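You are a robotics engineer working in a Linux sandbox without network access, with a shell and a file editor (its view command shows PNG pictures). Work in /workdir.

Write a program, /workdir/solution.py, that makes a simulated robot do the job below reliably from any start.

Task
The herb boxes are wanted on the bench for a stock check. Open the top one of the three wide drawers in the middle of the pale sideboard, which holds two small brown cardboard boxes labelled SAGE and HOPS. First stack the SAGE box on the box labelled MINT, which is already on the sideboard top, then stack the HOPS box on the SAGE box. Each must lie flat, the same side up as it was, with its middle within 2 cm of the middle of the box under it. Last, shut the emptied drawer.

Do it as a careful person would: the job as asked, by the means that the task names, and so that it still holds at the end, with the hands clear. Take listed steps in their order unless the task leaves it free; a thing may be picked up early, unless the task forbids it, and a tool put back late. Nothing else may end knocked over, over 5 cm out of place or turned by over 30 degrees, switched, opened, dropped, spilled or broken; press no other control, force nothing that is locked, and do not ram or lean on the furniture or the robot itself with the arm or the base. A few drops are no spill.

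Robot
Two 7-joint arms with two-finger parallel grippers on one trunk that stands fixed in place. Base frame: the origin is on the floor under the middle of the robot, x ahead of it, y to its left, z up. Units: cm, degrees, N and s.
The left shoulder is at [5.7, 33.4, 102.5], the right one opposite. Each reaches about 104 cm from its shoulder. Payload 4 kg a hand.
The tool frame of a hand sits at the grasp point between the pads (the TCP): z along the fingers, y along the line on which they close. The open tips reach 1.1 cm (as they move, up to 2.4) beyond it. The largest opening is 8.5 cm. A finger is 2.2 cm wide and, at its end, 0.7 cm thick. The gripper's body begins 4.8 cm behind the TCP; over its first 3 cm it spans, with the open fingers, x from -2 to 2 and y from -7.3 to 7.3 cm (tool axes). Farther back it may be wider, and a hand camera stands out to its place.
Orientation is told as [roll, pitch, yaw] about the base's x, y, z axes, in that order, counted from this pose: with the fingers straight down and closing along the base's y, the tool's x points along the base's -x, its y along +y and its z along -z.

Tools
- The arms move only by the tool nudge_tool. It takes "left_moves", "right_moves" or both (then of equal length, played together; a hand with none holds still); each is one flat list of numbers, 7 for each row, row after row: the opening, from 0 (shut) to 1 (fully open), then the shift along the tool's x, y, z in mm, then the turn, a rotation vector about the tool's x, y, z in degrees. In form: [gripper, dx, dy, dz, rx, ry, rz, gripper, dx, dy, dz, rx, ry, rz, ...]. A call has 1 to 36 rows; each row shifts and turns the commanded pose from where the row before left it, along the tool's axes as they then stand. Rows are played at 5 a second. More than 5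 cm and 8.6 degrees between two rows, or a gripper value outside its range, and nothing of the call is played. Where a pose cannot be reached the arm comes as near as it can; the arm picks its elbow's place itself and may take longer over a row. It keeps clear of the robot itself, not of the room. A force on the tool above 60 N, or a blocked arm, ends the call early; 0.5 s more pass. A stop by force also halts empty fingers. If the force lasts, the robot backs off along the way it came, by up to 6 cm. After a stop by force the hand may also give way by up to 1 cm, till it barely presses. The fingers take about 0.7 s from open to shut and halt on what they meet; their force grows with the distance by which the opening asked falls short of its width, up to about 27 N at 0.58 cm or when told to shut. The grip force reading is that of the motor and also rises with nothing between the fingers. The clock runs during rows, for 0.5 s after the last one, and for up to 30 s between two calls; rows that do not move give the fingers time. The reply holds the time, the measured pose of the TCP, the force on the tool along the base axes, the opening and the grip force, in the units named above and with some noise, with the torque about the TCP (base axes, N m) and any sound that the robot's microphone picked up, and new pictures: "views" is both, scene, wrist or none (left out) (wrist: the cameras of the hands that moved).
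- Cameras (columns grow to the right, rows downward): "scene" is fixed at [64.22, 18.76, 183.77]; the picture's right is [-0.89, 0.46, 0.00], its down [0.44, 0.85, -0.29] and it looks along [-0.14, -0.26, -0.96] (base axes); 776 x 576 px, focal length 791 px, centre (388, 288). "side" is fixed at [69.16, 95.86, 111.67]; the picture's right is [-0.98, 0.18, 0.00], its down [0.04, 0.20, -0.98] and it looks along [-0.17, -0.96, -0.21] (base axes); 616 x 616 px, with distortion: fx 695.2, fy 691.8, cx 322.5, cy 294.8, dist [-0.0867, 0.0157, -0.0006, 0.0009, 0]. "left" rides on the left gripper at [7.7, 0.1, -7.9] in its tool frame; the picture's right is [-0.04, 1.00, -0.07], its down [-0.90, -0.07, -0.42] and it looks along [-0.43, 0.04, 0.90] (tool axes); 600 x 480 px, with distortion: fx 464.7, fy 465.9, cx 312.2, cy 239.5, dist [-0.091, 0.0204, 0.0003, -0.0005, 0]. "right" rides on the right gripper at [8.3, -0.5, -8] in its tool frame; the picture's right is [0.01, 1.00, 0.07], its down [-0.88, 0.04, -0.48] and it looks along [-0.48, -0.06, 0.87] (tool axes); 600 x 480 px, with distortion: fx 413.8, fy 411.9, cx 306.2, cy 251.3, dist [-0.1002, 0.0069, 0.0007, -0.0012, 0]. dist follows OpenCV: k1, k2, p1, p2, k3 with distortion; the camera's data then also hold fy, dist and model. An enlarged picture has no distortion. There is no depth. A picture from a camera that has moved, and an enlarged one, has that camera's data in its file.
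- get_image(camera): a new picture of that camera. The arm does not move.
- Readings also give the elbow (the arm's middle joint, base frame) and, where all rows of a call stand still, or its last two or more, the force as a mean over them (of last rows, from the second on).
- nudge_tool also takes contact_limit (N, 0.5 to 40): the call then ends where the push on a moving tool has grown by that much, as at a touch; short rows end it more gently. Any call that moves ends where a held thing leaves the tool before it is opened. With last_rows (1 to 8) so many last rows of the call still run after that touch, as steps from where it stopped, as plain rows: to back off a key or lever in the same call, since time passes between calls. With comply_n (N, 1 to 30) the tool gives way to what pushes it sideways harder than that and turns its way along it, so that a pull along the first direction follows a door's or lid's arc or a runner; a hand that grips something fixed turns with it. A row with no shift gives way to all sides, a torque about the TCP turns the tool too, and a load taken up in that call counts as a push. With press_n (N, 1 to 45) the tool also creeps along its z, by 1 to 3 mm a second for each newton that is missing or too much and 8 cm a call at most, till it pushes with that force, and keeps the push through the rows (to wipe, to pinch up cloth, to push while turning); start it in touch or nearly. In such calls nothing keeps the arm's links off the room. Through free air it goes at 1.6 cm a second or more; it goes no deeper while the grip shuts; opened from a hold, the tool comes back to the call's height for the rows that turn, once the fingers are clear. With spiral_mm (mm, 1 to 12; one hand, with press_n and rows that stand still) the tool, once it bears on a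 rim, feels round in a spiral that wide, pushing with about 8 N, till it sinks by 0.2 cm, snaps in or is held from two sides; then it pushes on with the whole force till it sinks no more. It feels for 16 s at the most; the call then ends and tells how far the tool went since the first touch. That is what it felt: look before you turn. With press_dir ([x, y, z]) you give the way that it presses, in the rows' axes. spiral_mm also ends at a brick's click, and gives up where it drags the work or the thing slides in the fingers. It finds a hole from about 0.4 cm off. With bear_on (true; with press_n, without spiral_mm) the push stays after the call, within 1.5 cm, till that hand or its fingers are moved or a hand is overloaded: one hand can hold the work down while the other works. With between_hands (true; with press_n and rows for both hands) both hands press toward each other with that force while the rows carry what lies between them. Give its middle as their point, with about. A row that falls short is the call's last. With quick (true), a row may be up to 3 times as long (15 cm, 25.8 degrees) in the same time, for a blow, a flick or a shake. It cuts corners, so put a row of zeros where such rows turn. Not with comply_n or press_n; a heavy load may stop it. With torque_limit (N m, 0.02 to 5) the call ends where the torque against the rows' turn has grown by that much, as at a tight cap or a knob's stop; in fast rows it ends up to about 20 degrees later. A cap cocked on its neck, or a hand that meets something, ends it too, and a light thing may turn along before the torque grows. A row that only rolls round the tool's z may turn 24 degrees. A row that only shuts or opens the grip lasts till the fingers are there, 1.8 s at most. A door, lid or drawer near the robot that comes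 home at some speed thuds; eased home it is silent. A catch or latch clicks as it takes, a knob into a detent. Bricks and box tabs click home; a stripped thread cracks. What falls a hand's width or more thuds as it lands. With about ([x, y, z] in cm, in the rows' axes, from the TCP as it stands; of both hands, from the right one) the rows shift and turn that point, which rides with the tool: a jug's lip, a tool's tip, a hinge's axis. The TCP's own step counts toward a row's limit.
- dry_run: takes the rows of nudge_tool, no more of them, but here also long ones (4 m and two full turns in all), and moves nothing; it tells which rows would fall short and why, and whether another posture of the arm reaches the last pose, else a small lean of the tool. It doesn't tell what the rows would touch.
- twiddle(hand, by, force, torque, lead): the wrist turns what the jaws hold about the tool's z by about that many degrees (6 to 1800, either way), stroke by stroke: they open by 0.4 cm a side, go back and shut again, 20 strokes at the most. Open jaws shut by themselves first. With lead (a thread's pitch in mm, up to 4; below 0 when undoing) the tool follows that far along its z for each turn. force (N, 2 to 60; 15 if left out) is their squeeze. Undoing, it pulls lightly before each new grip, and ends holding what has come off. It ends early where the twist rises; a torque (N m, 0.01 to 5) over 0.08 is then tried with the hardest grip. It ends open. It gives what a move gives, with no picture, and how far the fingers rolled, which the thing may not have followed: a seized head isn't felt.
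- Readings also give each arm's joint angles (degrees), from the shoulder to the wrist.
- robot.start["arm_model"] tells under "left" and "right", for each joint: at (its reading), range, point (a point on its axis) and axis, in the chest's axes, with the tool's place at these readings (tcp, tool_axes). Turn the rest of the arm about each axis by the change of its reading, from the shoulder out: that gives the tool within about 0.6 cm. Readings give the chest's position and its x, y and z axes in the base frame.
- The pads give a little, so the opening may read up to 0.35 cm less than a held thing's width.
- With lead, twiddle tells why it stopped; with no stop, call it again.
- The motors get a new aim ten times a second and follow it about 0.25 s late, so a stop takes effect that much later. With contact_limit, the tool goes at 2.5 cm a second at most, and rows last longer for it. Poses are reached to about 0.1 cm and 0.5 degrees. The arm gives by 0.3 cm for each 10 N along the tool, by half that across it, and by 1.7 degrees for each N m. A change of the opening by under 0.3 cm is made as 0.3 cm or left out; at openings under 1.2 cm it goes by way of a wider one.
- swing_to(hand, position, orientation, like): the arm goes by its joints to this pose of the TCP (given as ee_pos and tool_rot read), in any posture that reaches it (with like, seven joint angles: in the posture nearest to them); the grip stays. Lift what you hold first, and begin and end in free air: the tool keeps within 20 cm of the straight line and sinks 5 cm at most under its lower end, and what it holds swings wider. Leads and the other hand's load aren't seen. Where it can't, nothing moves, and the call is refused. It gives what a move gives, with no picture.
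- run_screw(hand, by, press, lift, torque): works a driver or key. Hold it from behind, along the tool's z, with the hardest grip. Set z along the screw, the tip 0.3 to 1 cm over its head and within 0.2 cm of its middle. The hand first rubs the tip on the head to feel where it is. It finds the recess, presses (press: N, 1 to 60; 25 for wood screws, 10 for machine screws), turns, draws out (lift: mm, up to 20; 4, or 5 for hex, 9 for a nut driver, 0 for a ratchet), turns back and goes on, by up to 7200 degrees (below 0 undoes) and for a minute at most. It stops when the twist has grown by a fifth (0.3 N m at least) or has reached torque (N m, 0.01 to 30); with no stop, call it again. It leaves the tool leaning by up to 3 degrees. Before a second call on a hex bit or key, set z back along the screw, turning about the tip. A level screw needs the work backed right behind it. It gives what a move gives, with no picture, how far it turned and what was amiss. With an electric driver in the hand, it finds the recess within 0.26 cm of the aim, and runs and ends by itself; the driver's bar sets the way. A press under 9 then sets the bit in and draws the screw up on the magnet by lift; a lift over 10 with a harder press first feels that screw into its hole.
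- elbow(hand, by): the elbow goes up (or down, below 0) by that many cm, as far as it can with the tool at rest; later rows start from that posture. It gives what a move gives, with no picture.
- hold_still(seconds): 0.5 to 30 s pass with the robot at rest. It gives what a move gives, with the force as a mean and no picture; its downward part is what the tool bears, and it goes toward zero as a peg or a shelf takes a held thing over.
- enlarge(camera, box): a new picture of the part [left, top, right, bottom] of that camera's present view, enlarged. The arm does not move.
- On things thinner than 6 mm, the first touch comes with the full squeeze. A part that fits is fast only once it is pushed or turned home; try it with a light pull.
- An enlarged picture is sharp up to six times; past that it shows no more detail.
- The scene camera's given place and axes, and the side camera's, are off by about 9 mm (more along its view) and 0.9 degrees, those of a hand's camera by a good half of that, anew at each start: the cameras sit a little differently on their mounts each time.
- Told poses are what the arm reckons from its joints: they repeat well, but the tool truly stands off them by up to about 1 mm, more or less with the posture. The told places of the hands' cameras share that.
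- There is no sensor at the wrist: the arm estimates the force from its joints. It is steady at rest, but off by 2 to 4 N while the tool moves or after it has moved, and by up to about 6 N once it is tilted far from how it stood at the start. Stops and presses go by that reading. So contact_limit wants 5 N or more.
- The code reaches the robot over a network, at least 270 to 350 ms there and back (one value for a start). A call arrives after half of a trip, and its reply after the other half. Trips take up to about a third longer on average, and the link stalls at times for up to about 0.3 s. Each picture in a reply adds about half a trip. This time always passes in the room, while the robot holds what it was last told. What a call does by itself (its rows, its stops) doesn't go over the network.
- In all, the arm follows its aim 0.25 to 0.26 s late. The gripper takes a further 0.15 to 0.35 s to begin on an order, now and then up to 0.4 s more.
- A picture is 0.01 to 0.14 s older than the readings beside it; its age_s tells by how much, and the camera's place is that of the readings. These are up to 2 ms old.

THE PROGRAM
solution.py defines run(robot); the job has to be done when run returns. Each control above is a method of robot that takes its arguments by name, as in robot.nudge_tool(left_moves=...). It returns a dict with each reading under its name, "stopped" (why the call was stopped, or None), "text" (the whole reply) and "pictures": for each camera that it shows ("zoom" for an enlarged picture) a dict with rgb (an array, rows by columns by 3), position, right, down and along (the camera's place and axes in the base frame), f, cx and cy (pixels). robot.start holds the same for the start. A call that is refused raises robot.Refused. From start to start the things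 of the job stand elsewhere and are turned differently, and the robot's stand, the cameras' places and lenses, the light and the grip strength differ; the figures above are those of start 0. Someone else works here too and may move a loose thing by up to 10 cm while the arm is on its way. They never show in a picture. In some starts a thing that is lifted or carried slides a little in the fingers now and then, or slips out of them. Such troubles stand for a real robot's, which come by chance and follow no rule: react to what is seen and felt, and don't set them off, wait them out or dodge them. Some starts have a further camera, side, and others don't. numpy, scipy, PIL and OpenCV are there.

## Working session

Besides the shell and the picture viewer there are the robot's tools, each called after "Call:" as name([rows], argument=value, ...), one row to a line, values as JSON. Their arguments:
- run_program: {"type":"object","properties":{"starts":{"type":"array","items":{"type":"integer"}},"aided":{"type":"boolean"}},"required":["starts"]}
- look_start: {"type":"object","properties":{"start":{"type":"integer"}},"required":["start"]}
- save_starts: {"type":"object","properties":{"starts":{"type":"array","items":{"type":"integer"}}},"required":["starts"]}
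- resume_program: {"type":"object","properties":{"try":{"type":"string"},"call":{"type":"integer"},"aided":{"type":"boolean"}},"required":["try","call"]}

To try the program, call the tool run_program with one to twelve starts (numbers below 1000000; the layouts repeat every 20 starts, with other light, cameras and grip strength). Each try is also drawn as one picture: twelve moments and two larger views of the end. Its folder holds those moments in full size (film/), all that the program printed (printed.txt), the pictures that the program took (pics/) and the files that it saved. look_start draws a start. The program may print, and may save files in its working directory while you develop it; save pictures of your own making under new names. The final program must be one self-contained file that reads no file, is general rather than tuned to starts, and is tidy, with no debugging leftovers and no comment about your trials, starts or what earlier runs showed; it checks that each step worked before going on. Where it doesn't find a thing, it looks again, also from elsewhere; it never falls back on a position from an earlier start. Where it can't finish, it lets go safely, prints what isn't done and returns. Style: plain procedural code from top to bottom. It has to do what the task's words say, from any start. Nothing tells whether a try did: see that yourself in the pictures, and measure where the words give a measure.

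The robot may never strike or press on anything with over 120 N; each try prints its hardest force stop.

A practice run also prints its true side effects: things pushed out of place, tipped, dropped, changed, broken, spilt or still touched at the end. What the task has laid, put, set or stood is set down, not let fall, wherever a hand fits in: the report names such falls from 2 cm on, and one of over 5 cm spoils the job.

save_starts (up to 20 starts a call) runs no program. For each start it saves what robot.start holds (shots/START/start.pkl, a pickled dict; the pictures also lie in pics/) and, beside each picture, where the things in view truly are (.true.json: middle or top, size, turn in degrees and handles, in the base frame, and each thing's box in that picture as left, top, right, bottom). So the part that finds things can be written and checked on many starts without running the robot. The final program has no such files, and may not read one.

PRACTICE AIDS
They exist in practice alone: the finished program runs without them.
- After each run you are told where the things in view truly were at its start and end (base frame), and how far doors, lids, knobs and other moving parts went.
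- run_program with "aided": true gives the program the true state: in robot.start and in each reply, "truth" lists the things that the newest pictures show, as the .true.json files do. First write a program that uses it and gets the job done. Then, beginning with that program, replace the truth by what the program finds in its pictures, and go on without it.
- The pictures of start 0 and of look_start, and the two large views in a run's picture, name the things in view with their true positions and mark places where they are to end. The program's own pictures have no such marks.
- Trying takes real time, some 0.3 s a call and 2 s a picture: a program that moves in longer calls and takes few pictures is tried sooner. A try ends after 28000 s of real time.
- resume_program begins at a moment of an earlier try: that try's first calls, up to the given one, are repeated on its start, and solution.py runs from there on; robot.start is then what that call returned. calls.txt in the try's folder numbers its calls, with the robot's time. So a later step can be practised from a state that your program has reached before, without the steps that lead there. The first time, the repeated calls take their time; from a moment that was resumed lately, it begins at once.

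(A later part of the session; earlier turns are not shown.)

Call:
run_program(starts=[112,114,50,13,40,19], aided=true)

```text
start 112: the program ran to its end; ended at 1429 s after 943 calls; force stops 0; side effects: none; picture: runs/026_start112/film.png
truly, at the start (base frame, cm): top sideboard drawer middle [75.7, 0.2, 68.5], slid to 6.41 (shut 0.0, open 34.8); dried herb box middle [83.2, 8.1, 64.4], turned 152.0 degrees; dried herb box middle [77.9, 1.1, 88.8], turned -4.0 degrees; dried herb box middle [87.3, -7.9, 64.4], turned 135.0 degrees; left hot plate heat dial middle [72.8, -22.3, 91.1], turned to 210.0 degrees (shut 210.0, open 0.0)
truly, at the end (base frame, cm): top sideboard drawer middle [48.4, -0.2, 68.5], slid to 33.72 (shut 0.0, open 34.8); dried herb box middle [57.7, 11.0, 64.4], turned 153.0 degrees; dried herb box middle [77.9, 1.1, 88.8], turned -4.0 degrees; dried herb box middle [59.9, -8.3, 64.4], turned 135.0 degrees; middle sideboard drawer middle [82.1, 0.3, 42.9], slid to 0.0 (shut 0.0, open 34.8); left hot plate heat dial middle [72.8, -22.3, 91.1], turned to 210.0 degrees (shut 210.0, open 0.0); left sideboard door middle [67.4, 39.4, 46.3], turned to 0.0 degrees (shut 0.0, open 108.0)
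truly, parts that move: top sideboard drawer slides from 0 (shut) to 348 (open) mm: 64.1 at the start, 64.1 to 337.2 on the way, 337.2 at the end; left hot plate heat dial turns from 210 (shut) to 0 (open) degrees: 210 at the start, 210 to 210 on the way, 210 at the end; corks drawer slides from 0 (shut) to 125 (open) mm: 0 at the start, 0 to 0 on the way, 0 at the end; vials drawer slides from 0 (shut) to 125 (open) mm: 0 at the start, 0 to 0 on the way, 0 at the end; caps drawer slides from 0 (shut) to 125 (open) mm: 0 at the start, 0 to 0 on the way, 0 at the end; droppers drawer slides from 0 (shut) to 125 (open) mm: 0 at the start, 0 to 0 on the way, 0 at the end; mint drawer slides from 0 (shut) to 125 (open) mm: 0 at the start, 0 to 0 on the way, 0 at the end; middle sideboard drawer slides from 0 (shut) to 348 (open) mm: 0 at the start, 0 to 0 on the way, 0 at the end
Not done: stacking SAGE and HOPS on MINT, shutting the drawer (test over 192).

start 114: the program ran to its end; ended at 2005 s after 1159 calls; force stops 0; side effects: herb sage broken; picture: runs/026_start114/film.png
truly, at the start (base frame, cm): top sideboard drawer middle [78.4, -5.6, 68.4], slid to 6.35 (shut 0.0, open 34.8); dried herb box middle [75.5, 6.6, 64.3], turned -177.0 degrees; dried herb box middle [71.7, -3.5, 88.7], turned -72.0 degrees; left hot plate heat dial middle [72.7, -27.6, 91.1], turned to 210.0 degrees (shut 210.0, open 0.0)
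truly, at the end (base frame, cm): top sideboard drawer middle [51.0, -2.7, 68.4], slid to 33.88 (shut 0.0, open 34.8); dried herb box middle [49.2, 7.8, 64.3], turned 174.0 degrees; dried herb box middle [71.7, -3.5, 88.7], turned -72.0 degrees; dried herb box middle [67.6, -8.8, 64.3], turned 115.0 degrees; left sideboard door middle [74.9, 34.3, 46.2], turned to 0.0 degrees (shut 0.0, open 108.0)
truly, parts that move: top sideboard drawer slides from 0 (shut) to 348 (open) mm: 63.5 at the start, 63.5 to 339 on the way, 338.8 at the end; left hot plate heat dial turns from 210 (shut) to 0 (open) degrees: 210 at the start, 210 to 210 on the way, 210 at the end; corks drawer slides from 0 (shut) to 125 (open) mm: 0 at the start, 0 to 0 on the way, 0 at the end; vials drawer slides from 0 (shut) to 125 (open) mm: 0 at the start, 0 to 0 on the way, 0 at the end; caps drawer slides from 0 (shut) to 125 (open) mm: 0 at the start, 0 to 0 on the way, 0 at the end; middle sideboard drawer slides from 0 (shut) to 348 (open) mm: 0 at the start, 0 to 0 on the way, 0 at the end; left sideboard door turns from 0 (shut) to 108 (open) degrees: 0 at the start, 0 to 0 on the way, 0 at the end
 6.62 -0.06/0.1 -0.38/23.6 -0.06/0.1/True 0.86/6.0
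39 c 6.7 -0.58/31.8 0.1/11.3 0.82/5.0
46 b 6.78 -0.06/0.3 -0.35/0.6 -0.38/0.5 0.87/4.9
48 d 6.46 -0.1/1.0 -0.1/0.5 0.82/5.4
53 a 6.39 0.13/3.4 -0.27/31.9 -0.15/6.1/True 0.73/0.1
56 d 6.39 -0.06/1.0/True -0.06/0.5 0.77/1.1
76 d 6.42 0.18/1.7 -0.18/8.1 0.74/0.7
80 d 6.3 -0.06/4.7 0.22/1.1 0.74/0.9
82 b 6.34 -0.1/6.0/True -0.14/14.3 -0.14/14.2 0.74/2.1
83 c 7.14 -0.46/0.1 -0.46/0.1 0.74/0.9
86 b 7.14 0.07/3.3 -0.26/2.1 -0.26/1.3 0.7/1.2
87 c 7.1 -0.46/1.2 -0.46/0.8 0.74/1.0
89 a 6.86 0.06/2.2 -0.5/0.9/True -0.22/0.2 0.7/0.9
90 b 6.83 -0.03/0.1 -0.35/0.2 -0.35/0.4 0.77/0.3
93 a 6.54 -0.18/4.5 -0.3/9.2 -0.5/34.1 0.78/1.1
96 d 6.39 -0.15/6.6/True -0.15/6.3 0.77/1.6
97 a 6.66 0.02/0.6 -0.23/2.0 -0.23/1.1 0.74/0.8
110 b 6.39 -0.03/1.6 -0.23/4.2/True -0.23/4.3/True 0.73/0.8
112 d 6.26 -0.02/7.9/True -0.1/4.7 0.78/1.4
115 c 6.22 -0.18/18.7 -0.14/14.5 0.82/1.7
116 d 6.26 -0.3/30.7 -0.06/3.4/True 0.74/1.7
121 a 6.26 -0.1/5.6/True -0.14/9.1 -0.14/8.7 0.74/1.5
128 d 6.3 -0.06/0.7 -0.06/0.5 0.78/2.1
130 b 6.18 -0.06/8.4 -0.14/14.4 -0.14/14.1 0.54/4.4
132 d 6.18 -0.02/3.8/True -0.02/3.7 0.78/1.8
134 b 6.22 -0.02/2.4/True -0.14/13.8 -0.14/12.8 0.74/1.7
135 c 7.18 -0.46/0.2 -0.46/0.0 0.78/1.2
137 a 7.27 -0.06/7.3 -0.23/0.0/True -0.31/0.1 0.73/0.8
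139 c 6.26 -0.18/17.8 -0.18/17.7 0.82/1.3
141 a 6.26 -0.1/5.2 -0.14/10.1 -0.14/8.4 0.74/2.3
143 c 6.26 -0.18/16.3 -0.18/16.5 0.54/3.7
144 d 6.18 -0.26/36.0 -0.02/7.0/True 0.82/2.1
150 b 6.18 0.9/1.3/True -0.1/18.0 -0.1/17.5 0.78/2.1
151 c 7.14 -0.42/0.1 -0.42/0.1 0.78/0.3
153 a 6.18 -0.06/12.9/True -0.1/15.3 -0.1/15.0 0.78/0.5
154 b 7.1 -0.1/0.1 -0.38/0.0 -0.38/0.1 0.74/0.1
155 c 6.94 -0.42/0.2 -0.42/0.1 0.71/0.0
157 a 6.94 0.14/4.2 -0.22/2.5 -0.22/1.9 0.74/0.4
158 b 6.94 -0.1/0.0 -0.38/0.5 -0.38/0.5 0.74/0.5
159 c 6.7 -0.46/1.2 -0.46/0.9 0.74/0.2
161 a 6.62 -0.14/2.9 -0.42/3.5/True -0.42/3.6 0.78/0.0
164 d 6.26 -0.06/3.3/True -0.06/3.0 0.78/1.2
165 a 6.26 -0.02/0.1 -0.26/0.8 -0.14/8.5 0.82/0.8
166 b 6.14 -0.06/12.9/True -0.02/16.5/True -0.1/16.8 0.74/0.3
168 d 6.18 -0.1/15.2/True 0.82/0.3/True 0.66/0.7
173 a 6.22 -0.06/5.3/True -0.14/8.9 -0.14/9.0 0.74/1.4
174 b 6.18 0.1/0.1/True -0.1/16.1 -0.1/15.5 0.7/1.5
177 a 6.42 -0.14/3.2 -0.34/20.9 -0.42/0.1 0.7/0.8
180 d 6.22 -0.02/14.2 -0.1/9.1/True 0.78/0.9
188 d 6.18 -0.02/3.6/True 0.86/0.1/True 0.74/0.3
189 a 6.39 0.01/0.1 -0.39/28.9 -0.23/4.3/True 0.77/0.9
Not done: stacking SAGE and HOPS on MINT, shutting the drawer (test over 192).

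start 50: the program ran to its end; ended at 1612 s after 1004 calls; force stops 0; side effects: herb sage broken; picture: runs/026_start50/film.png
truly, at the start (base frame, cm): top sideboard drawer middle [68.9, 0.8, 68.0], slid to 5.0 (shut 0.0, open 34.8); dried herb box middle [74.9, 9.9, 63.8], turned -165.0 degrees; dried herb box middle [67.7, 1.2, 88.3], turned 58.0 degrees; dried herb box middle [72.8, -9.9, 63.8], turned -82.0 degrees; left hot plate heat dial middle [62.4, -21.3, 90.6], turned to 210.0 degrees (shut 210.0, open 0.0); right hot plate heat dial middle [60.4, -44.2, 90.6], turned to 210.0 degrees (shut 210.0, open 0.0); hot plate middle [75.5, -33.9, 90.5], turned -95.0 degrees
truly, at the end (base frame, cm): top sideboard drawer middle [40.8, 3.2, 68.0], slid to 33.21 (shut 0.0, open 34.8); dried herb box middle [46.1, 14.3, 63.8], turned -168.0 degrees; dried herb box middle [67.7, 1.2, 88.3], turned 58.0 degrees; dried herb box middle [44.7, -7.5, 63.8], turned -82.0 degrees; middle sideboard drawer middle [73.8, 0.4, 42.4], slid to 0.0 (shut 0.0, open 34.8); left sideboard door middle [63.2, 40.7, 45.8], turned to 0.0 degrees (shut 0.0, open 108.0); left hot plate heat dial middle [62.4, -21.3, 90.6], turned to 210.0 degrees (shut 210.0, open 0.0)
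truly, parts that move: top sideboard drawer slides from 0 (shut) to 348 (open) mm: 50 at the start, 50 to 332.1 on the way, 332.1 at the end; left hot plate heat dial turns from 210 (shut) to 0 (open) degrees: 210 at the start, 210 to 210 on the way, 210 at the end; right hot plate heat dial turns from 210 (shut) to 0 (open) degrees: 210 at the start, 210 to 210 on the way, 210 at the end; corks drawer slides from 0 (shut) to 125 (open) mm: 0 at the start, 0 to 0 on the way, 0 at the end; vials drawer slides from 0 (shut) to 125 (open) mm: 0 at the start, 0 to 0 on the way, 0 at the end; caps drawer slides from 0 (shut) to 125 (open) mm: 0 at the start, 0 to 0 on the way, 0 at the end; droppers drawer slides from 0 (shut) to 125 (open) mm: 0 at the start, 0 to 0 on the way, 0 at the end; middle sideboard drawer slides from 0 (shut) to 348 (open) mm: 0 at the start, 0 to 0 on the way, 0 at the end
25 a 7.5 0.01/0.1 -0.19/7.6 -0.25/27.6/True 0.74/0.1
37 a 7.51 -0.03/1.0 -0.38/34.5 -0.23/3.0/True 0.73/0.0
45 a 7.25 0.03/0.1 -0.17/10.1 -0.26/3.4/True 0.75/0.1
48 d 7.11 0.14/0.1/True -0.03/3.3 0.72/0.1
53 a 7.14 0.02/0.0 -0.47/28.9/crack -0.18/5.0/True 0.78/0.1
73 a 7.05 0.03/0.1 -0.18/19.5 0.23/2.2/True 0.72/0.0
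98 b 6.93 0.32/15.4 0.23/23.2 0.23/23.2 0.7/0.1
101 a 7.31 0.08/3.2/True -0.03/10.7 -0.06/9.9 0.81/2.0
106 b 7.45 0.0/2.9 -0.14/11.4 -0.14/11.4 0.76/0.0
107 c 7.51 -0.2/9.6 -0.2/9.7 0.7/0.0/True
108 d 7.37 0.0/3.0/True 0.0/3.3/True 0.78/0.1
110 b 7.45 0.0/3.6 -0.14/8.8 -0.14/9.1 0.76/0.0/True
112 d 7.45 -0.06/1.5/True 0.0/1.7 0.76/0.0
113 a 7.45 0.03/0.7 -0.14/3.5 -0.14/7.1 0.7/0.0
120 d 7.37 0.0/4.0 0.0/4.0 0.84/2.8
121 a 7.43 0.14/3.3 -0.18/10.0 -0.15/3.6/True 0.78/3.7
145 a 7.51 0.0/0.1 -0.26/0.1 -0.26/0.0 0.73/0.0
Not done: stacking SAGE and HOPS on MINT, shutting the drawer (test over 192).

start 13: the program ran to its end; ended at 1639 s after 1028 calls; force stops 0; side effects: herb sage broken; the hand isn't clear of herb sage; picture: runs/026_start13/film.png
truly, at the start (base frame, cm): top sideboard drawer middle [76.6, 1.6, 67.7], slid to 6.79 (shut 0.0, open 34.8); dried herb box middle [75.2, 5.1, 88.0], turned 19.0 degrees; dried herb box middle [73.5, 3.7, 63.5], turned -43.0 degrees; left hot plate heat dial middle [75.2, -21.0, 90.3], turned to 210.0 degrees (shut 210.0, open 0.0)
truly, at the end (base frame, cm): top sideboard drawer middle [48.7, -0.1, 67.7], slid to 34.75 (shut 0.0, open 34.8); dried herb box middle [69.6, 6.9, 63.5], turned -87.0 degrees; dried herb box middle [75.2, 5.1, 88.0], turned 19.0 degrees; dried herb box middle [45.5, 2.0, 63.5], turned -43.0 degrees; middle sideboard drawer middle [83.4, 2.0, 42.1], slid to 0.0 (shut 0.0, open 34.8); right hot plate heat dial middle [76.5, -44.0, 90.3], turned to 210.0 degrees (shut 210.0, open 0.0); left hot plate heat dial middle [75.2, -21.0, 90.3], turned to 210.0 degrees (shut 210.0, open 0.0); left sideboard door middle [67.1, 40.4, 45.4], turned to 0.0 degrees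 (shut 0.0, open 108.0); hot plate middle [89.9, -31.7, 90.2], turned -87.0 degrees
truly, parts that move: top sideboard drawer slides from 0 (shut) to 348 (open) mm: 67.9 at the start, 67.9 to 348 on the way, 347.5 at the end; left hot plate heat dial turns from 210 (shut) to 0 (open) degrees: 210 at the start, 210 to 210 on the way, 210 at the end; right hot plate heat dial turns from 210 (shut) to 0 (open) degrees: 210 at the start, 210 to 210 on the way, 210 at the end; middle sideboard drawer slides from 0 (shut) to 348 (open) mm: 0 at the start, 0 to 0 on the way, 0 at the end; left sideboard door turns from 0 (shut) to 108 (open) degrees: 0 at the start, 0 to 0 on the way, 0 at the end
13 a 7.5 0.01/0.3 -0.18/11.5 -0.14/4.4/True 0.78/0.2
17 a 7.31 0.01/0.1 -0.43/20.9 -0.23/2.1/True 0.77/0.0
20 d 7.09 -0.3/22.7 -0.06/0.9/True 0.76/0.0
50 b 7.09 -0.01/2.2/True -0.09/8.3 -0.09/8.1 0.71/0.1
52 d 7.09 -0.01/1.4/True -0.01/1.9/True 0.71/0.1
53 a 7.62 -0.02/0.1 -0.3/0.1 -0.3/0.1 0.7/0.1
68 d 7.09 0.03/1.6/True -0.01/1.8 0.76/0.0
85 a 7.09 0.03/0.2 -0.21/10.0 -0.18/3.3/True/crack 0.66/0.0
109 a 7.02 -0.06/25.0 -0.02/12.6 -0.02/8.8 0.7/0.0
116 d 7.14 0.11/1.5/True -0.02/1.6 0.74/0.1
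117 a 7.18 -0.03/0.0 -0.15/10.9 -0.1/6.8 0.7/0.0
122 b 7.14 -0.11/0.5 -0.23/10.8 0.61/0.1/True 0.71/0.0
124 d 6.97 -0.01/1.2/True 0.15/2.5/True 0.78/0.0
136 d 7.02 -0.06/1.3/True -0.02/1.2 0.73/0.1
148 d 7.02 -0.11/2.3/True -0.02/2.2 0.73/0.0
157 a 7.06 0.02/0.1 -0.18/2.8 0.62/0.5/True 0.69/0.1
160 d 6.97 0.23/0.1/True -0.01/3.0 0.75/0.0
162 b 6.97 0.03/3.6/True -0.13/12.6 -0.13/12.6 0.75/0.1
164 d 6.97 -0.13/0.0/True -0.01/3.1 0.75/0.0
173 a 7.02 0.01/0.0 -0.18/10.7 -0.14/6.5 0.73/0.1
185 a 7.06 -0.03/0.0 -0.34/24.3 -0.18/6.5/True 0.69/0.2
Not done: stacking SAGE and HOPS on MINT, shutting the drawer (test over 192).

start 40: the program ran to its end; ended at 1570 s after 998 calls; force stops 0; side effects: herb sage broken; picture: runs/026_start40/film.png
truly, at the start (base frame, cm): top sideboard drawer middle [85.3, -6.0, 67.3], slid to 0.0 (shut 0.0, open 34.8); dried herb box middle [80.0, -2.0, 87.6], turned -135.0 degrees; left hot plate heat dial middle [75.4, -28.4, 90.0], turned to 210.0 degrees (shut 210.0, open 0.0)
truly, at the end (base frame, cm): top sideboard drawer middle [52.2, -5.6, 67.3], slid to 33.1 (shut 0.0, open 34.8); dried herb box middle [53.3, 5.5, 63.2], turned 78.0 degrees; dried herb box middle [80.0, -2.0, 87.6], turned -135.0 degrees; dried herb box middle [64.5, -4.4, 63.2], turned -178.0 degrees; left sideboard door middle [71.8, 33.5, 45.1], turned to 0.0 degrees (shut 0.0, open 108.0); middle sideboard drawer middle [85.3, -6.0, 41.7], slid to 0.0 (shut 0.0, open 34.8); left hot plate heat dial middle [75.4, -28.4, 90.0], turned to 210.0 degrees (shut 210.0, open 0.0)
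truly, parts that move: top sideboard drawer slides from 0 (shut) to 348 (open) mm: 0 at the start, 0 to 331 on the way, 331 at the end; left hot plate heat dial turns from 210 (shut) to 0 (open) degrees: 210 at the start, 210 to 210 on the way, 210 at the end; caps drawer slides from 0 (shut) to 125 (open) mm: 0 at the start, 0 to 0 on the way, 0 at the end; middle sideboard drawer slides from 0 (shut) to 348 (open) mm: 0 at the start, 0 to 0 on the way, 0 at the end; left sideboard door turns from 0 (shut) to 108 (open) degrees: 0 at the start, 0 to 0 on the way, 0 at the end
4 d 5.5 0.06/0.1/True -0.14/1.6 0.74/0.1
5 a 5.38 0.02/0.1 -0.19/11.7 -0.14/7.1 0.7/0.0
41 a 5.38 0.02/0.0 -0.14/12.1 -0.1/6.8 0.74/0.1
68 d 5.38 0.07/0.0/True -0.14/2.2 0.74/0.0
76 d 5.25 -0.25/24.6 -0.06/0.5/True 0.76/0.1
81 a 5.23 0.01/0.0 -0.15/12.3 -0.15/7.7 0.73/0.0
84 d 5.18 0.34/1.7/True/crack -0.06/2.5 0.7/0.1
88 d 5.14 0.26/2.2/True -0.02/2.7 0.74/0.0
92 d 5.14 -0.06/2.7/True -0.06/2.7 0.7/0.1
109 a 5.18 -0.01/0.1 0.62/0.0/True -0.27/0.1 0.7/0.0
117 a 5.06 0.02/0.0 -0.15/12.7 -0.1/7.6 0.74/0.0
141 a 5.1 0.02/0.0 -0.19/12.4 -0.14/7.4 0.7/0.0
148 d 5.06 0.58/1.5/True -0.02/1.4 0.74/0.1
156 d 5.06 0.06/2.4/True -0.02/1.2 0.74/0.0
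164 d 5.06 -0.22/25.7 0.3/2.0/True 0.74/0.0
168 d 5.06 0.18/0.1/True -0.02/1.0 0.74/0.2
184 d 5.06 -0.02/1.6/True -0.02/2.1 0.74/0.0
188 d 5.06 0.62/0.6/True -0.02/1.6 0.74/0.1
Not done: stacking SAGE and HOPS on MINT, shutting the drawer (test over 192).

start 19: the program ran to its end; ended at 1537 s after 967 calls; force stops 0; side effects: herb sage broken; picture: runs/026_start19/film.png
truly, at the start (base frame, cm): top sideboard drawer middle [83.1, -7.2, 67.9], slid to 0.0 (shut 0.0, open 34.8); dried herb box middle [78.5, -3.4, 88.2], turned -143.0 degrees; left hot plate heat dial middle [74.3, -30.0, 90.5], turned to 210.0 degrees (shut 210.0, open 0.0)
truly, at the end (base frame, cm): top sideboard drawer middle [50.0, -8.3, 67.9], slid to 33.15 (shut 0.0, open 34.8); dried herb box middle [65.5, 2.3, 63.7], turned 122.0 degrees; dried herb box middle [78.5, -3.4, 88.2], turned -143.0 degrees; dried herb box middle [59.3, -16.9, 63.7], turned -121.0 degrees; middle sideboard drawer middle [83.1, -7.2, 42.3], slid to 0.0 (shut 0.0, open 34.8); left hot plate heat dial middle [74.3, -30.0, 90.5], turned to 210.0 degrees (shut 210.0, open 0.0); left sideboard door middle [67.7, 31.6, 45.7], turned to 0.0 degrees (shut 0.0, open 108.0)
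truly, parts that move: top sideboard drawer slides from 0 (shut) to 348 (open) mm: 0 at the start, 0 to 331.6 on the way, 331.5 at the end; left hot plate heat dial turns from 210 (shut) to 0 (open) degrees: 210 at the start, 210 to 210 on the way, 210 at the end; corks drawer slides from 0 (shut) to 125 (open) mm: 0 at the start, 0 to 0 on the way, 0 at the end; vials drawer slides from 0 (shut) to 125 (open) mm: 0 at the start, 0 to 0 on the way, 0 at the end; mint drawer slides from 0 (shut) to 125 (open) mm: 0 at the start, 0 to 0 on the way, 0 at the end; middle sideboard drawer slides from 0 (shut) to 348 (open) mm: 0 at the start, 0 to 0 on the way, 0 at the end; left sideboard door turns from 0 (shut) to 108 (open) degrees: 0 at the start, 0 to 0 on the way, 0 at the end
13 a 7.5 0.02/0.0 -0.15/4.1/True -0.15/3.4 0.71/0.0
24 d 7.41 0.84/1.0/True -0.09/0.0 0.7/0.1
109 a 7.11 0.01/0.0 -0.12/7.0 -0.23/0.6/True/crack 0.74/0.0
124 d 6.94 0.3/12.9 0.3/12.8 0.7/0.1
146 b 7.26 0.23/0.1/True -0.06/9.7 -0.06/9.6 0.7/0.0
Not done: stacking SAGE and HOPS on MINT, shutting the drawer (test over 192).
```

```bash
cd /workdir && cat src/60_task.py && cat dev/build.sh && cat dev/gexp2.py && cat dev/gstat.py
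```

```text
# ---------------------------------------------------------------- handling a box

def holding(hand, width):
    """Whether a thing of about this width keeps the fingers from closing as far as they are told."""
    opening = reading(hand, "grip_width")
    return abs(opening - width) < 0.9 and opening > state["width"][hand] + 0.13


def feel_way(hand, goal, step, limit=7):
    """Creeps toward the goal till something firm is in the way; tells whether it got there."""
    for _ in range(3):
        before = tool(hand)
        if glide(hand, goal, step=step, contact_limit=limit):
            return True
        if distance(before, tool(hand)) < 0.5 or distance(tool(hand), goal) < 1.2:
            break
    return False


def grip_gently(hand, width):
    """Closes on a box step by step till it resists, as card is crushed by a hard grip; tells whether it is held."""
    opening = grip(hand, width + 0.3)
    for _ in range(4):
        opening = grip(hand, opening - 0.36)
        if reading(hand, "grasp_force") > 1:
            break
    if reading(hand, "grasp_force") < 8:
        grip(hand, opening + 0.35)  # the gripper makes no small steps
        grip(hand, opening - 0.33)
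    return holding(hand, width)


def take_hold(hand, name, plan):
    """From just over the box, checks that it lies as planned and grips it; tells whether the hand has it."""
    box, seen = state["boxes"][name], track_box(look(hand), name)
    if seen is not None and (distance(seen, box) > 0.9 or np.linalg.norm(turn_between(seen, box)) > 8):
        state["close_up"] = {name: seen}
    elif seen is not None:
        pose = seen @ inverse(plan["held"])
        glide(hand, pose @ shift(z=-4.5), step=1)
        feel_way(hand, pose, 0.4)
        if distance(tool(hand), pose) < 0.7 and grip_gently(hand, plan["width"]):
            return True
        grip(hand, plan["opening"])
        glide(hand, pose @ shift(z=-6), step=1)
    state["tried"].append(plan["pose"])
    return False


def carry_over(hand, plan, under):
    """Brings the held box over its place. If it is lost, or the box under it has gone, the hand goes back."""
    for sure in under is None, True:
        arrived = glide(hand, *plan["carry"], step=2.5) and holding(hand, plan["width"])
        if arrived and (sure or still_there(under)):
            return True
        back = plan["carry"][0]
        glide(hand, standing_at(aim(hand), [*aim(hand)[:2, 3], back[2, 3]]), back, step=2.5)
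        if not arrived or not holding(hand, plan["width"]) or not still_there(under):
            break
    return False


def set_down(hand, place, opening):
    """Lowers the held box till it bears, lets go and draws the fingers back."""
    feel_way(hand, shift(z=-1) @ place, 0.2)
    grip(hand, opening)
    glide(hand, aim(hand) @ shift(z=-7), step=1.2)


def move_box(hand, name, plan, under=None):
    """Takes the box to the plan's goal, or puts it back if that can't be done."""
    top, near, pose = plan["way"]
    if not travel(hand, top):
        state["tried"].append(pose)
        return
    grip(hand, plan["opening"])
    if glide(hand, near, step=2) and take_hold(hand, name, plan):
        taken = aim(hand)
        lifted = glide(hand, near, step=1) and glide(hand, top, step=2.5) and holding(hand, plan["width"])
        if lifted and carry_over(hand, plan, under):
            glide(hand, shift(z=2.5) @ plan["place"], step=1)
            set_down(hand, plan["place"], plan["width"] + 1.8)
            state["boxes"][name] = plan["goal"]
            return
        if holding(hand, plan["width"]):
            glide(hand, near, taken @ shift(z=-3), step=2)
            set_down(hand, taken, plan["opening"])
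    glide(hand, top)


def slide_box(hand, way):
    """Lays the fingertips lightly on a box that they can't get round, and slides it to where they can."""
    top, near, touch, end = way
    grip(hand, 0)
    if travel(hand, top) and glide(hand, near, shift(z=1.5) @ touch, step=2):
        feel_way(hand, shift(z=-1) @ touch, 0.15, 6)
        if distance(tool(hand), touch) < 0.7:
            press = shift(z=tool(hand)[2, 3] - touch[2, 3] - 0.12)
            glide(hand, press @ touch, press @ end, step=0.6)
            glide(hand, aim(hand) @ shift(z=-4), step=1.5)
            return
        glide(hand, near, top, step=2)
    state["tried"].append(touch)


def next_move():
    """The box to move next and the box that it goes on (None if it goes aside); two Nones once the stack stands."""
    boxes = state["boxes"]
    if boxes["MINT"][2, 2] < 0.99 or in_drawer(boxes["MINT"]):
        name, under = "MINT", None
    elif not rests_on("SAGE", "MINT"):
        name, under = "SAGE", "MINT"
    elif not rests_on("HOPS", "SAGE"):
        name, under = "HOPS", "SAGE"
    else:
        return None, None
    for other in sorted(boxes, key=lambda other: -boxes[other][2, 3]):
        if other != name and any(covers(boxes[other], boxes[lower]) for lower in (name, under) if lower):
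            return other, None
    return name, under if boxes[name][2, 2] > 0.7 else None


def stack_boxes(hand):
    """Stacks SAGE and then HOPS, taking stock after every move and going on from what it shows."""
    for _ in range(24):
        from_elsewhere = len(state["tried"]) % 4 == 3 and take_stock(skip=2)
        if not from_elsewhere and not take_stock():
            raise Stuck("a box was not found")
        name, under = next_move()
        if name is None:
            return
        if under and (plan := plan_move(hand, name, goals_on(state["boxes"][under]))):
            move_box(hand, name, plan, under)
        elif plan := plan_move(hand, name, goals_aside(hand, name)):
            move_box(hand, name, plan)
            state["tried"].append(plan["goal"])
        elif way := plan_slide(hand, name):
            slide_box(hand, way)
        else:
            raise Stuck(f"the hand can't get at the {name} box")
    raise Stuck("the boxes did not stay where they were put")


# ---------------------------------------------------------------- the drawer

def find_knob(hand):
    """Measures the drawer's opening by its knob, which the hand's camera has in view; tells whether it could."""
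    view = look(hand)
    openings = np.arange(-1, TRAVEL + 1, 0.3)
    places = apply(state["board"], np.outer(-openings, [1, 0, 0]))
    likely = knob_evidence(view, places) - 0.004 * np.abs(openings - state["open"])
    pixel = knob_pixel(view, places[likely.argmax()])
    if pixel is None:
        return False
    fit = least_squares(lambda x: miss(view, apply(state["board"], [-x[0], 0, 0]), pixel), [openings[likely.argmax()]])
    dbg("knob", state["open"], fit.x, fit.fun, likely.max())  # DEV
    if np.linalg.norm(fit.fun) > 1.2:
        return False
    state["open"] = fit.x[0]
    return True


def see_opening(hand):
    """Looks down on the knob, from other places too if need be, and notes how far the drawer is open."""
    for back, height in (2, 20), (7, 22), (10, 30), (-6, 34), (0, 40):
        x = max(-state["open"] - back, 24 - state["board"][0, 3])
        goal = state["board"] @ tool_pose([x, 0, height], 0, 8, 15 * SIDE[hand])
        if gap_to_boxes(apply(goal, hand_points(WIDEST)), state["boxes"].values()) < 3.5:
            continue
        if travel(hand, goal) and find_knob(hand):
            return
    raise Stuck("the drawer's knob was lost from sight")


def pull_knob(hand, opening):
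    """Takes the knob and draws the drawer out to this opening."""
    grasp = knob_grasp()
    grip(hand, WIDEST)
    if not travel(hand, grasp @ shift(z=-12)):
        return
    glide(hand, grasp @ shift(z=-4), step=2)
    feel_way(hand, grasp, 0.5, 10)
    grip(hand, 0)
    if holding(hand, KNOB_WIDTH):
        outward = -state["board"][:3, 0]
        glide(hand, shift(*outward * (opening - state["open"])) @ aim(hand), step=1.2, comply_n=12)
        state["open"] += (tool(hand)[:3, 3] - grasp[:3, 3]) @ outward
    grip(hand, WIDEST)
    glide(hand, aim(hand) @ shift(z=-4), shift(z=8) @ aim(hand) @ shift(z=-4), step=2)


def hook_knob(hand, opening):
    """Draws a drawer that is too stiff for the grip, with one fingertip of the open hand behind the knob's head."""
    neck = state["board"] @ tool_pose([KNOB_NECK[0] - state["open"], 0, KNOB_NECK[1]], 0, 30, 90 * SIDE[hand])
    behind = neck @ shift(y=SIDE[hand] * WIDEST / 2, z=-1.1)
    outward = -state["board"][:3, 0]
    grip(hand, WIDEST)
    if not travel(hand, behind @ shift(z=-12)):
        return
    glide(hand, behind @ shift(z=-3), step=2)
    feel_way(hand, behind @ shift(z=0.3), 0.2)
    if distance(tool(hand), behind) < 0.8:
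        bearing = shift(*outward) @ shift(z=-0.4) @ aim(hand)
        glide(hand, bearing, shift(*outward * (opening - state["open"])) @ bearing, step=0.6)
        state["open"] = opening
    glide(hand, aim(hand) @ shift(z=-8), step=1.5)


def hook_front(hand, opening):
    """Draws the drawer further out with the shut fingertips behind its front's upper edge."""
    grip(hand, 0)
    behind = state["board"] @ tool_pose([FRONT_X[1] + 3 - state["open"], 0, FRONT_TOP_Z])
    if travel(hand, shift(z=8) @ behind) and feel_way(hand, behind, 0.5, 10):
        glide(hand, behind @ shift(x=opening - state["open"] + 1.9), step=0.8)
        state["open"] = FRONT_X[1] + 1.1 - on_board(tool(hand)[:3, 3])[0]
        glide(hand, aim(hand) @ shift(x=-2), step=1)
    glide(hand, shift(z=8) @ aim(hand))
    grip(hand, WIDEST)


def open_drawer(hand):
    """Opens the drawer as far as its runners and the robot's own trunk allow."""
    room = state["board"][0, 3] - PLATE_X
    wanted = min(TRAVEL - 0.6, room - 3)
    by_knob = min(wanted, room - 19)
    for attempt in range(12):
        if state["open"] > wanted - 1.2 - 0.3 * attempt:
            return
        if state["open"] > min(11, by_knob - 2):
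            hook_front(hand, wanted)
        elif attempt % 2:
            hook_knob(hand, min(14, by_knob))
        else:
            pull_knob(hand, by_knob)
        see_opening(hand)
    raise Stuck("the drawer did not come open")


def push_front(hand, limit):
    """Pushes the drawer home with the shut fingertips on its front, to one side if the stack stands near the edge."""
    board, far = state["board"], np.interp(state["open"], [5, 25], [0, 1])
    ends = {y: apply(board @ tool_pose([1, y, 10], 0, 40), hand_points(0)) for y in SIDE[hand] * np.array([0, -12, 12])}
    aside = max(ends, key=lambda y: min(2.5, gap_to_boxes(ends[y], state["boxes"].values())))
    start = board @ tool_pose([-state["open"] - 2, aside, 10 + 1.5 * far], 0, 40 - 32 * far)
    nearly = board @ tool_pose([-2, aside, 10], 0, 40)
    grip(hand, 0)
    if travel(hand, shift(*board[:3, 0] * -8 * (1 - far)) @ shift(z=11) @ start) and glide(hand, start, step=1.5):
        glide(hand, nearly, step=1.2)
        glide(hand, shift(*board[:3, 0] * 4) @ nearly, step=0.25, contact_limit=limit)
        state["open"] = max(0.0, -on_board(tool(hand)[:3, 3])[0])
        glide(hand, shift(*board[:3, 0] * -7) @ aim(hand), step=1.5)
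    grip(hand, WIDEST)


def shut_drawer(hand):
    """Shuts the drawer, pushing more firmly for as long as the knob shows that it isn't home."""
    see_opening(hand)
    for limit in 12, 25, 40:
        push_front(hand, limit)
        see_opening(hand)
        if state["open"] < 0.4:
            return
    raise Stuck("the drawer did not go home")


# ---------------------------------------------------------------- the job

def wake_up(robot):
    state.clear()
    state.update(robot=robot, start=robot.start, boxes={}, tried=[], aim={}, spine={}, shoulder={}, lens={}, bracket={},
                 width=dict.fromkeys(SIDE, WIDEST), mount=dict.fromkeys(SIDE, np.eye(4)))
    take_reply(robot.start)
    for hand in SIDE:
        joints = arm_pose(hand, np.zeros(7))[2]
        state["shoulder"][hand] = np.r_[joints[0, :2], joints[1, 2]]
        state["lens"][hand] = as_view(hand, robot.start["pictures"][hand])
        state["bracket"][hand] = inverse(tool(hand)) @ state["lens"][hand]["told"]


def get_ready():
    """Measures the place, and gives the work to the arm that has the best reach; the other one watches."""
    find_sideboard()
    dbg("board", show(state["board"]), state["open"])  # DEV
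    knob = state["board"][:3, 3]
    hand = state["hand"] = min(SIDE, key=lambda side: abs(np.linalg.norm(knob - state["shoulder"][side]) - 72))
    stand_by(OTHER[hand])
    calibrate(hand)
    dbg("mint", show(state["boxes"]["MINT"]))  # DEV
    measure_sideboard(hand)
    dbg("board", show(state["board"]), state["open"])  # DEV
    return hand


def withdraw(hand):
    """Sets down a box that the hand may still hold, and takes the hand clear."""
    if any(holding(hand, width) for width in BOX):
        set_down(hand, shift(z=-40) @ aim(hand), WIDEST)
    travel(hand, over_knobs(hand))


def run(robot):
    steps = [("opening the drawer", open_drawer), ("stacking SAGE and HOPS on MINT", stack_boxes),
             ("shutting the drawer", shut_drawer)]
    done = 0
    wake_up(robot)
    try:
        hand = get_ready()
        for _ in range(2):
            for _, step in steps:
                step(hand)
                done += 1
            if still_there("HOPS"):
                print("Done: SAGE is on MINT, HOPS is on SAGE and the drawer is shut.")
                break
            done = 0
        else:
            raise Stuck("the stack was not seen standing once the drawer was shut")
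    except (Stuck, robot.Refused) as reason:
        print(f"Not done: {', '.join(name for name, _ in steps[done:])} ({reason}).")
    if "hand" in state:
        withdraw(state["hand"])
cd /workdir
if [ "$1" = final ]; then cat src/*.py | grep -v '# DEV$' > solution.py; else cat src/*.py dev/wrap.py $1 > solution.py; fi
python3 -c "import ast;ast.parse(open('solution.py').read())"; wc -l solution.py
PROT={'a':(0.3,-0.03,-0.33),'b':(0.3,-0.10,-0.40),'c':(0.3,-0.47),'d':(0.3,-0.15)}
BLOCKS=8
def take_hold(hand,name,plan):
    raw=state['robot'].r; rng=np.random.default_rng(5); W=plan['width']; log=[]; t=[0]; cur=[]
    def note(w,r):
        take_reply(r); dt=r['clock']-t[0]; t[0]=r['clock']
        if r['stopped']: state['aim'].pop(hand,None)
        cur.append((w,round(r[hand+'_grip_width']-W,2),r[hand+'_grasp_force'],round(dt,1),bool(r['stopped']),r.get('heard'))); return r[hand+'_grip_width'],r[hand+'_grasp_force']
    def rows(R): state['width'][hand]=R[-1][0]*8.5; return note(round(R[-1][0]*8.5-W,2),raw.nudge_tool(**{hand+'_moves':[float(v) for v in sum(R,[])]}))
    def g(w): return rows([[min(w,8.5)/8.5,0,0,0,0,0,0]]*2)
    def h(): return rows([[state['width'][hand]/8.5,0,0,0,0,0,0]])[1]
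    n=0
    try:
        for block in range(BLOCKS):
            seen=track_box(look(hand),name)
            if seen is None:
                if block==0: state['tried'].append(plan['pose']); return False
                break
            state['boxes'][name]=seen; pose=seen@inverse(plan['held'])
            glide(hand,pose@shift(z=-4.5),step=1); feel_way(hand,pose,0.4)
            for i in range(24):
                p=list(PROT)[n%len(PROT)]; n+=1; cur=[]; log.append((p,cur))
                for w in PROT[p]: g(W+w)
                f=h()
                goal=standing_at(turn(z=rng.uniform(-0.7,0.7))@pose,apply(pose,[0,rng.uniform(-.15,.15),0]))
                rows([[min(W+0.7,8.5)/8.5,0,0,0,0,0,0]]+rows_for([aim(hand),goal],min(W+0.7,8.5))); state['aim'][hand]=goal
                if any(x[5] or x[4] for x in cur) or (f<2 and PROT[p][-1]<-0.2) or abs(cur[-2][2]-cur[-3][2])>3.5:
                    print(n,p,round(W,2),' '.join('/'.join(map(str,x[1:3]+tuple(y for y in x[4:] if y))) for x in cur[1:]))
                    log[-1]=(p,cur); cur=[]; log.append(('pre',cur))
                    for w in np.arange(W-0.15,W-1.5,-0.1):
                        g(W+0.5); o,f=g(w)
                        if f>1.5: W=o+0.06; break
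                    else: raise Stuck('lost')
            grip(hand,plan['opening']); glide(hand,pose@shift(z=-6),step=1)
    finally:
        pickle.dump(log,open('g.pkl','wb'))
    raise Stuck(f'test over {n}')
def withdraw(hand): pass
import pickle,sys,collections
L=pickle.load(open(f'/workdir/runs/{sys.argv[1]}/g.pkl','rb'))
for p in sorted({p for p,_ in L}-{'pre'}):
    S=[c for q,c in L if q==p]; print(p,len(S))
    for j in range(1,len(S[0])):
        X=[c[j] for c in S]; F=sorted(x[2] for x in X)
        print('  ',X[0][0],sorted(collections.Counter(x[1] for x in X).items()),'F',F[0],F[len(F)//2],F[-3:],'stops',sum(x[4] for x in X),[x[5] for x in X if x[5]])
```

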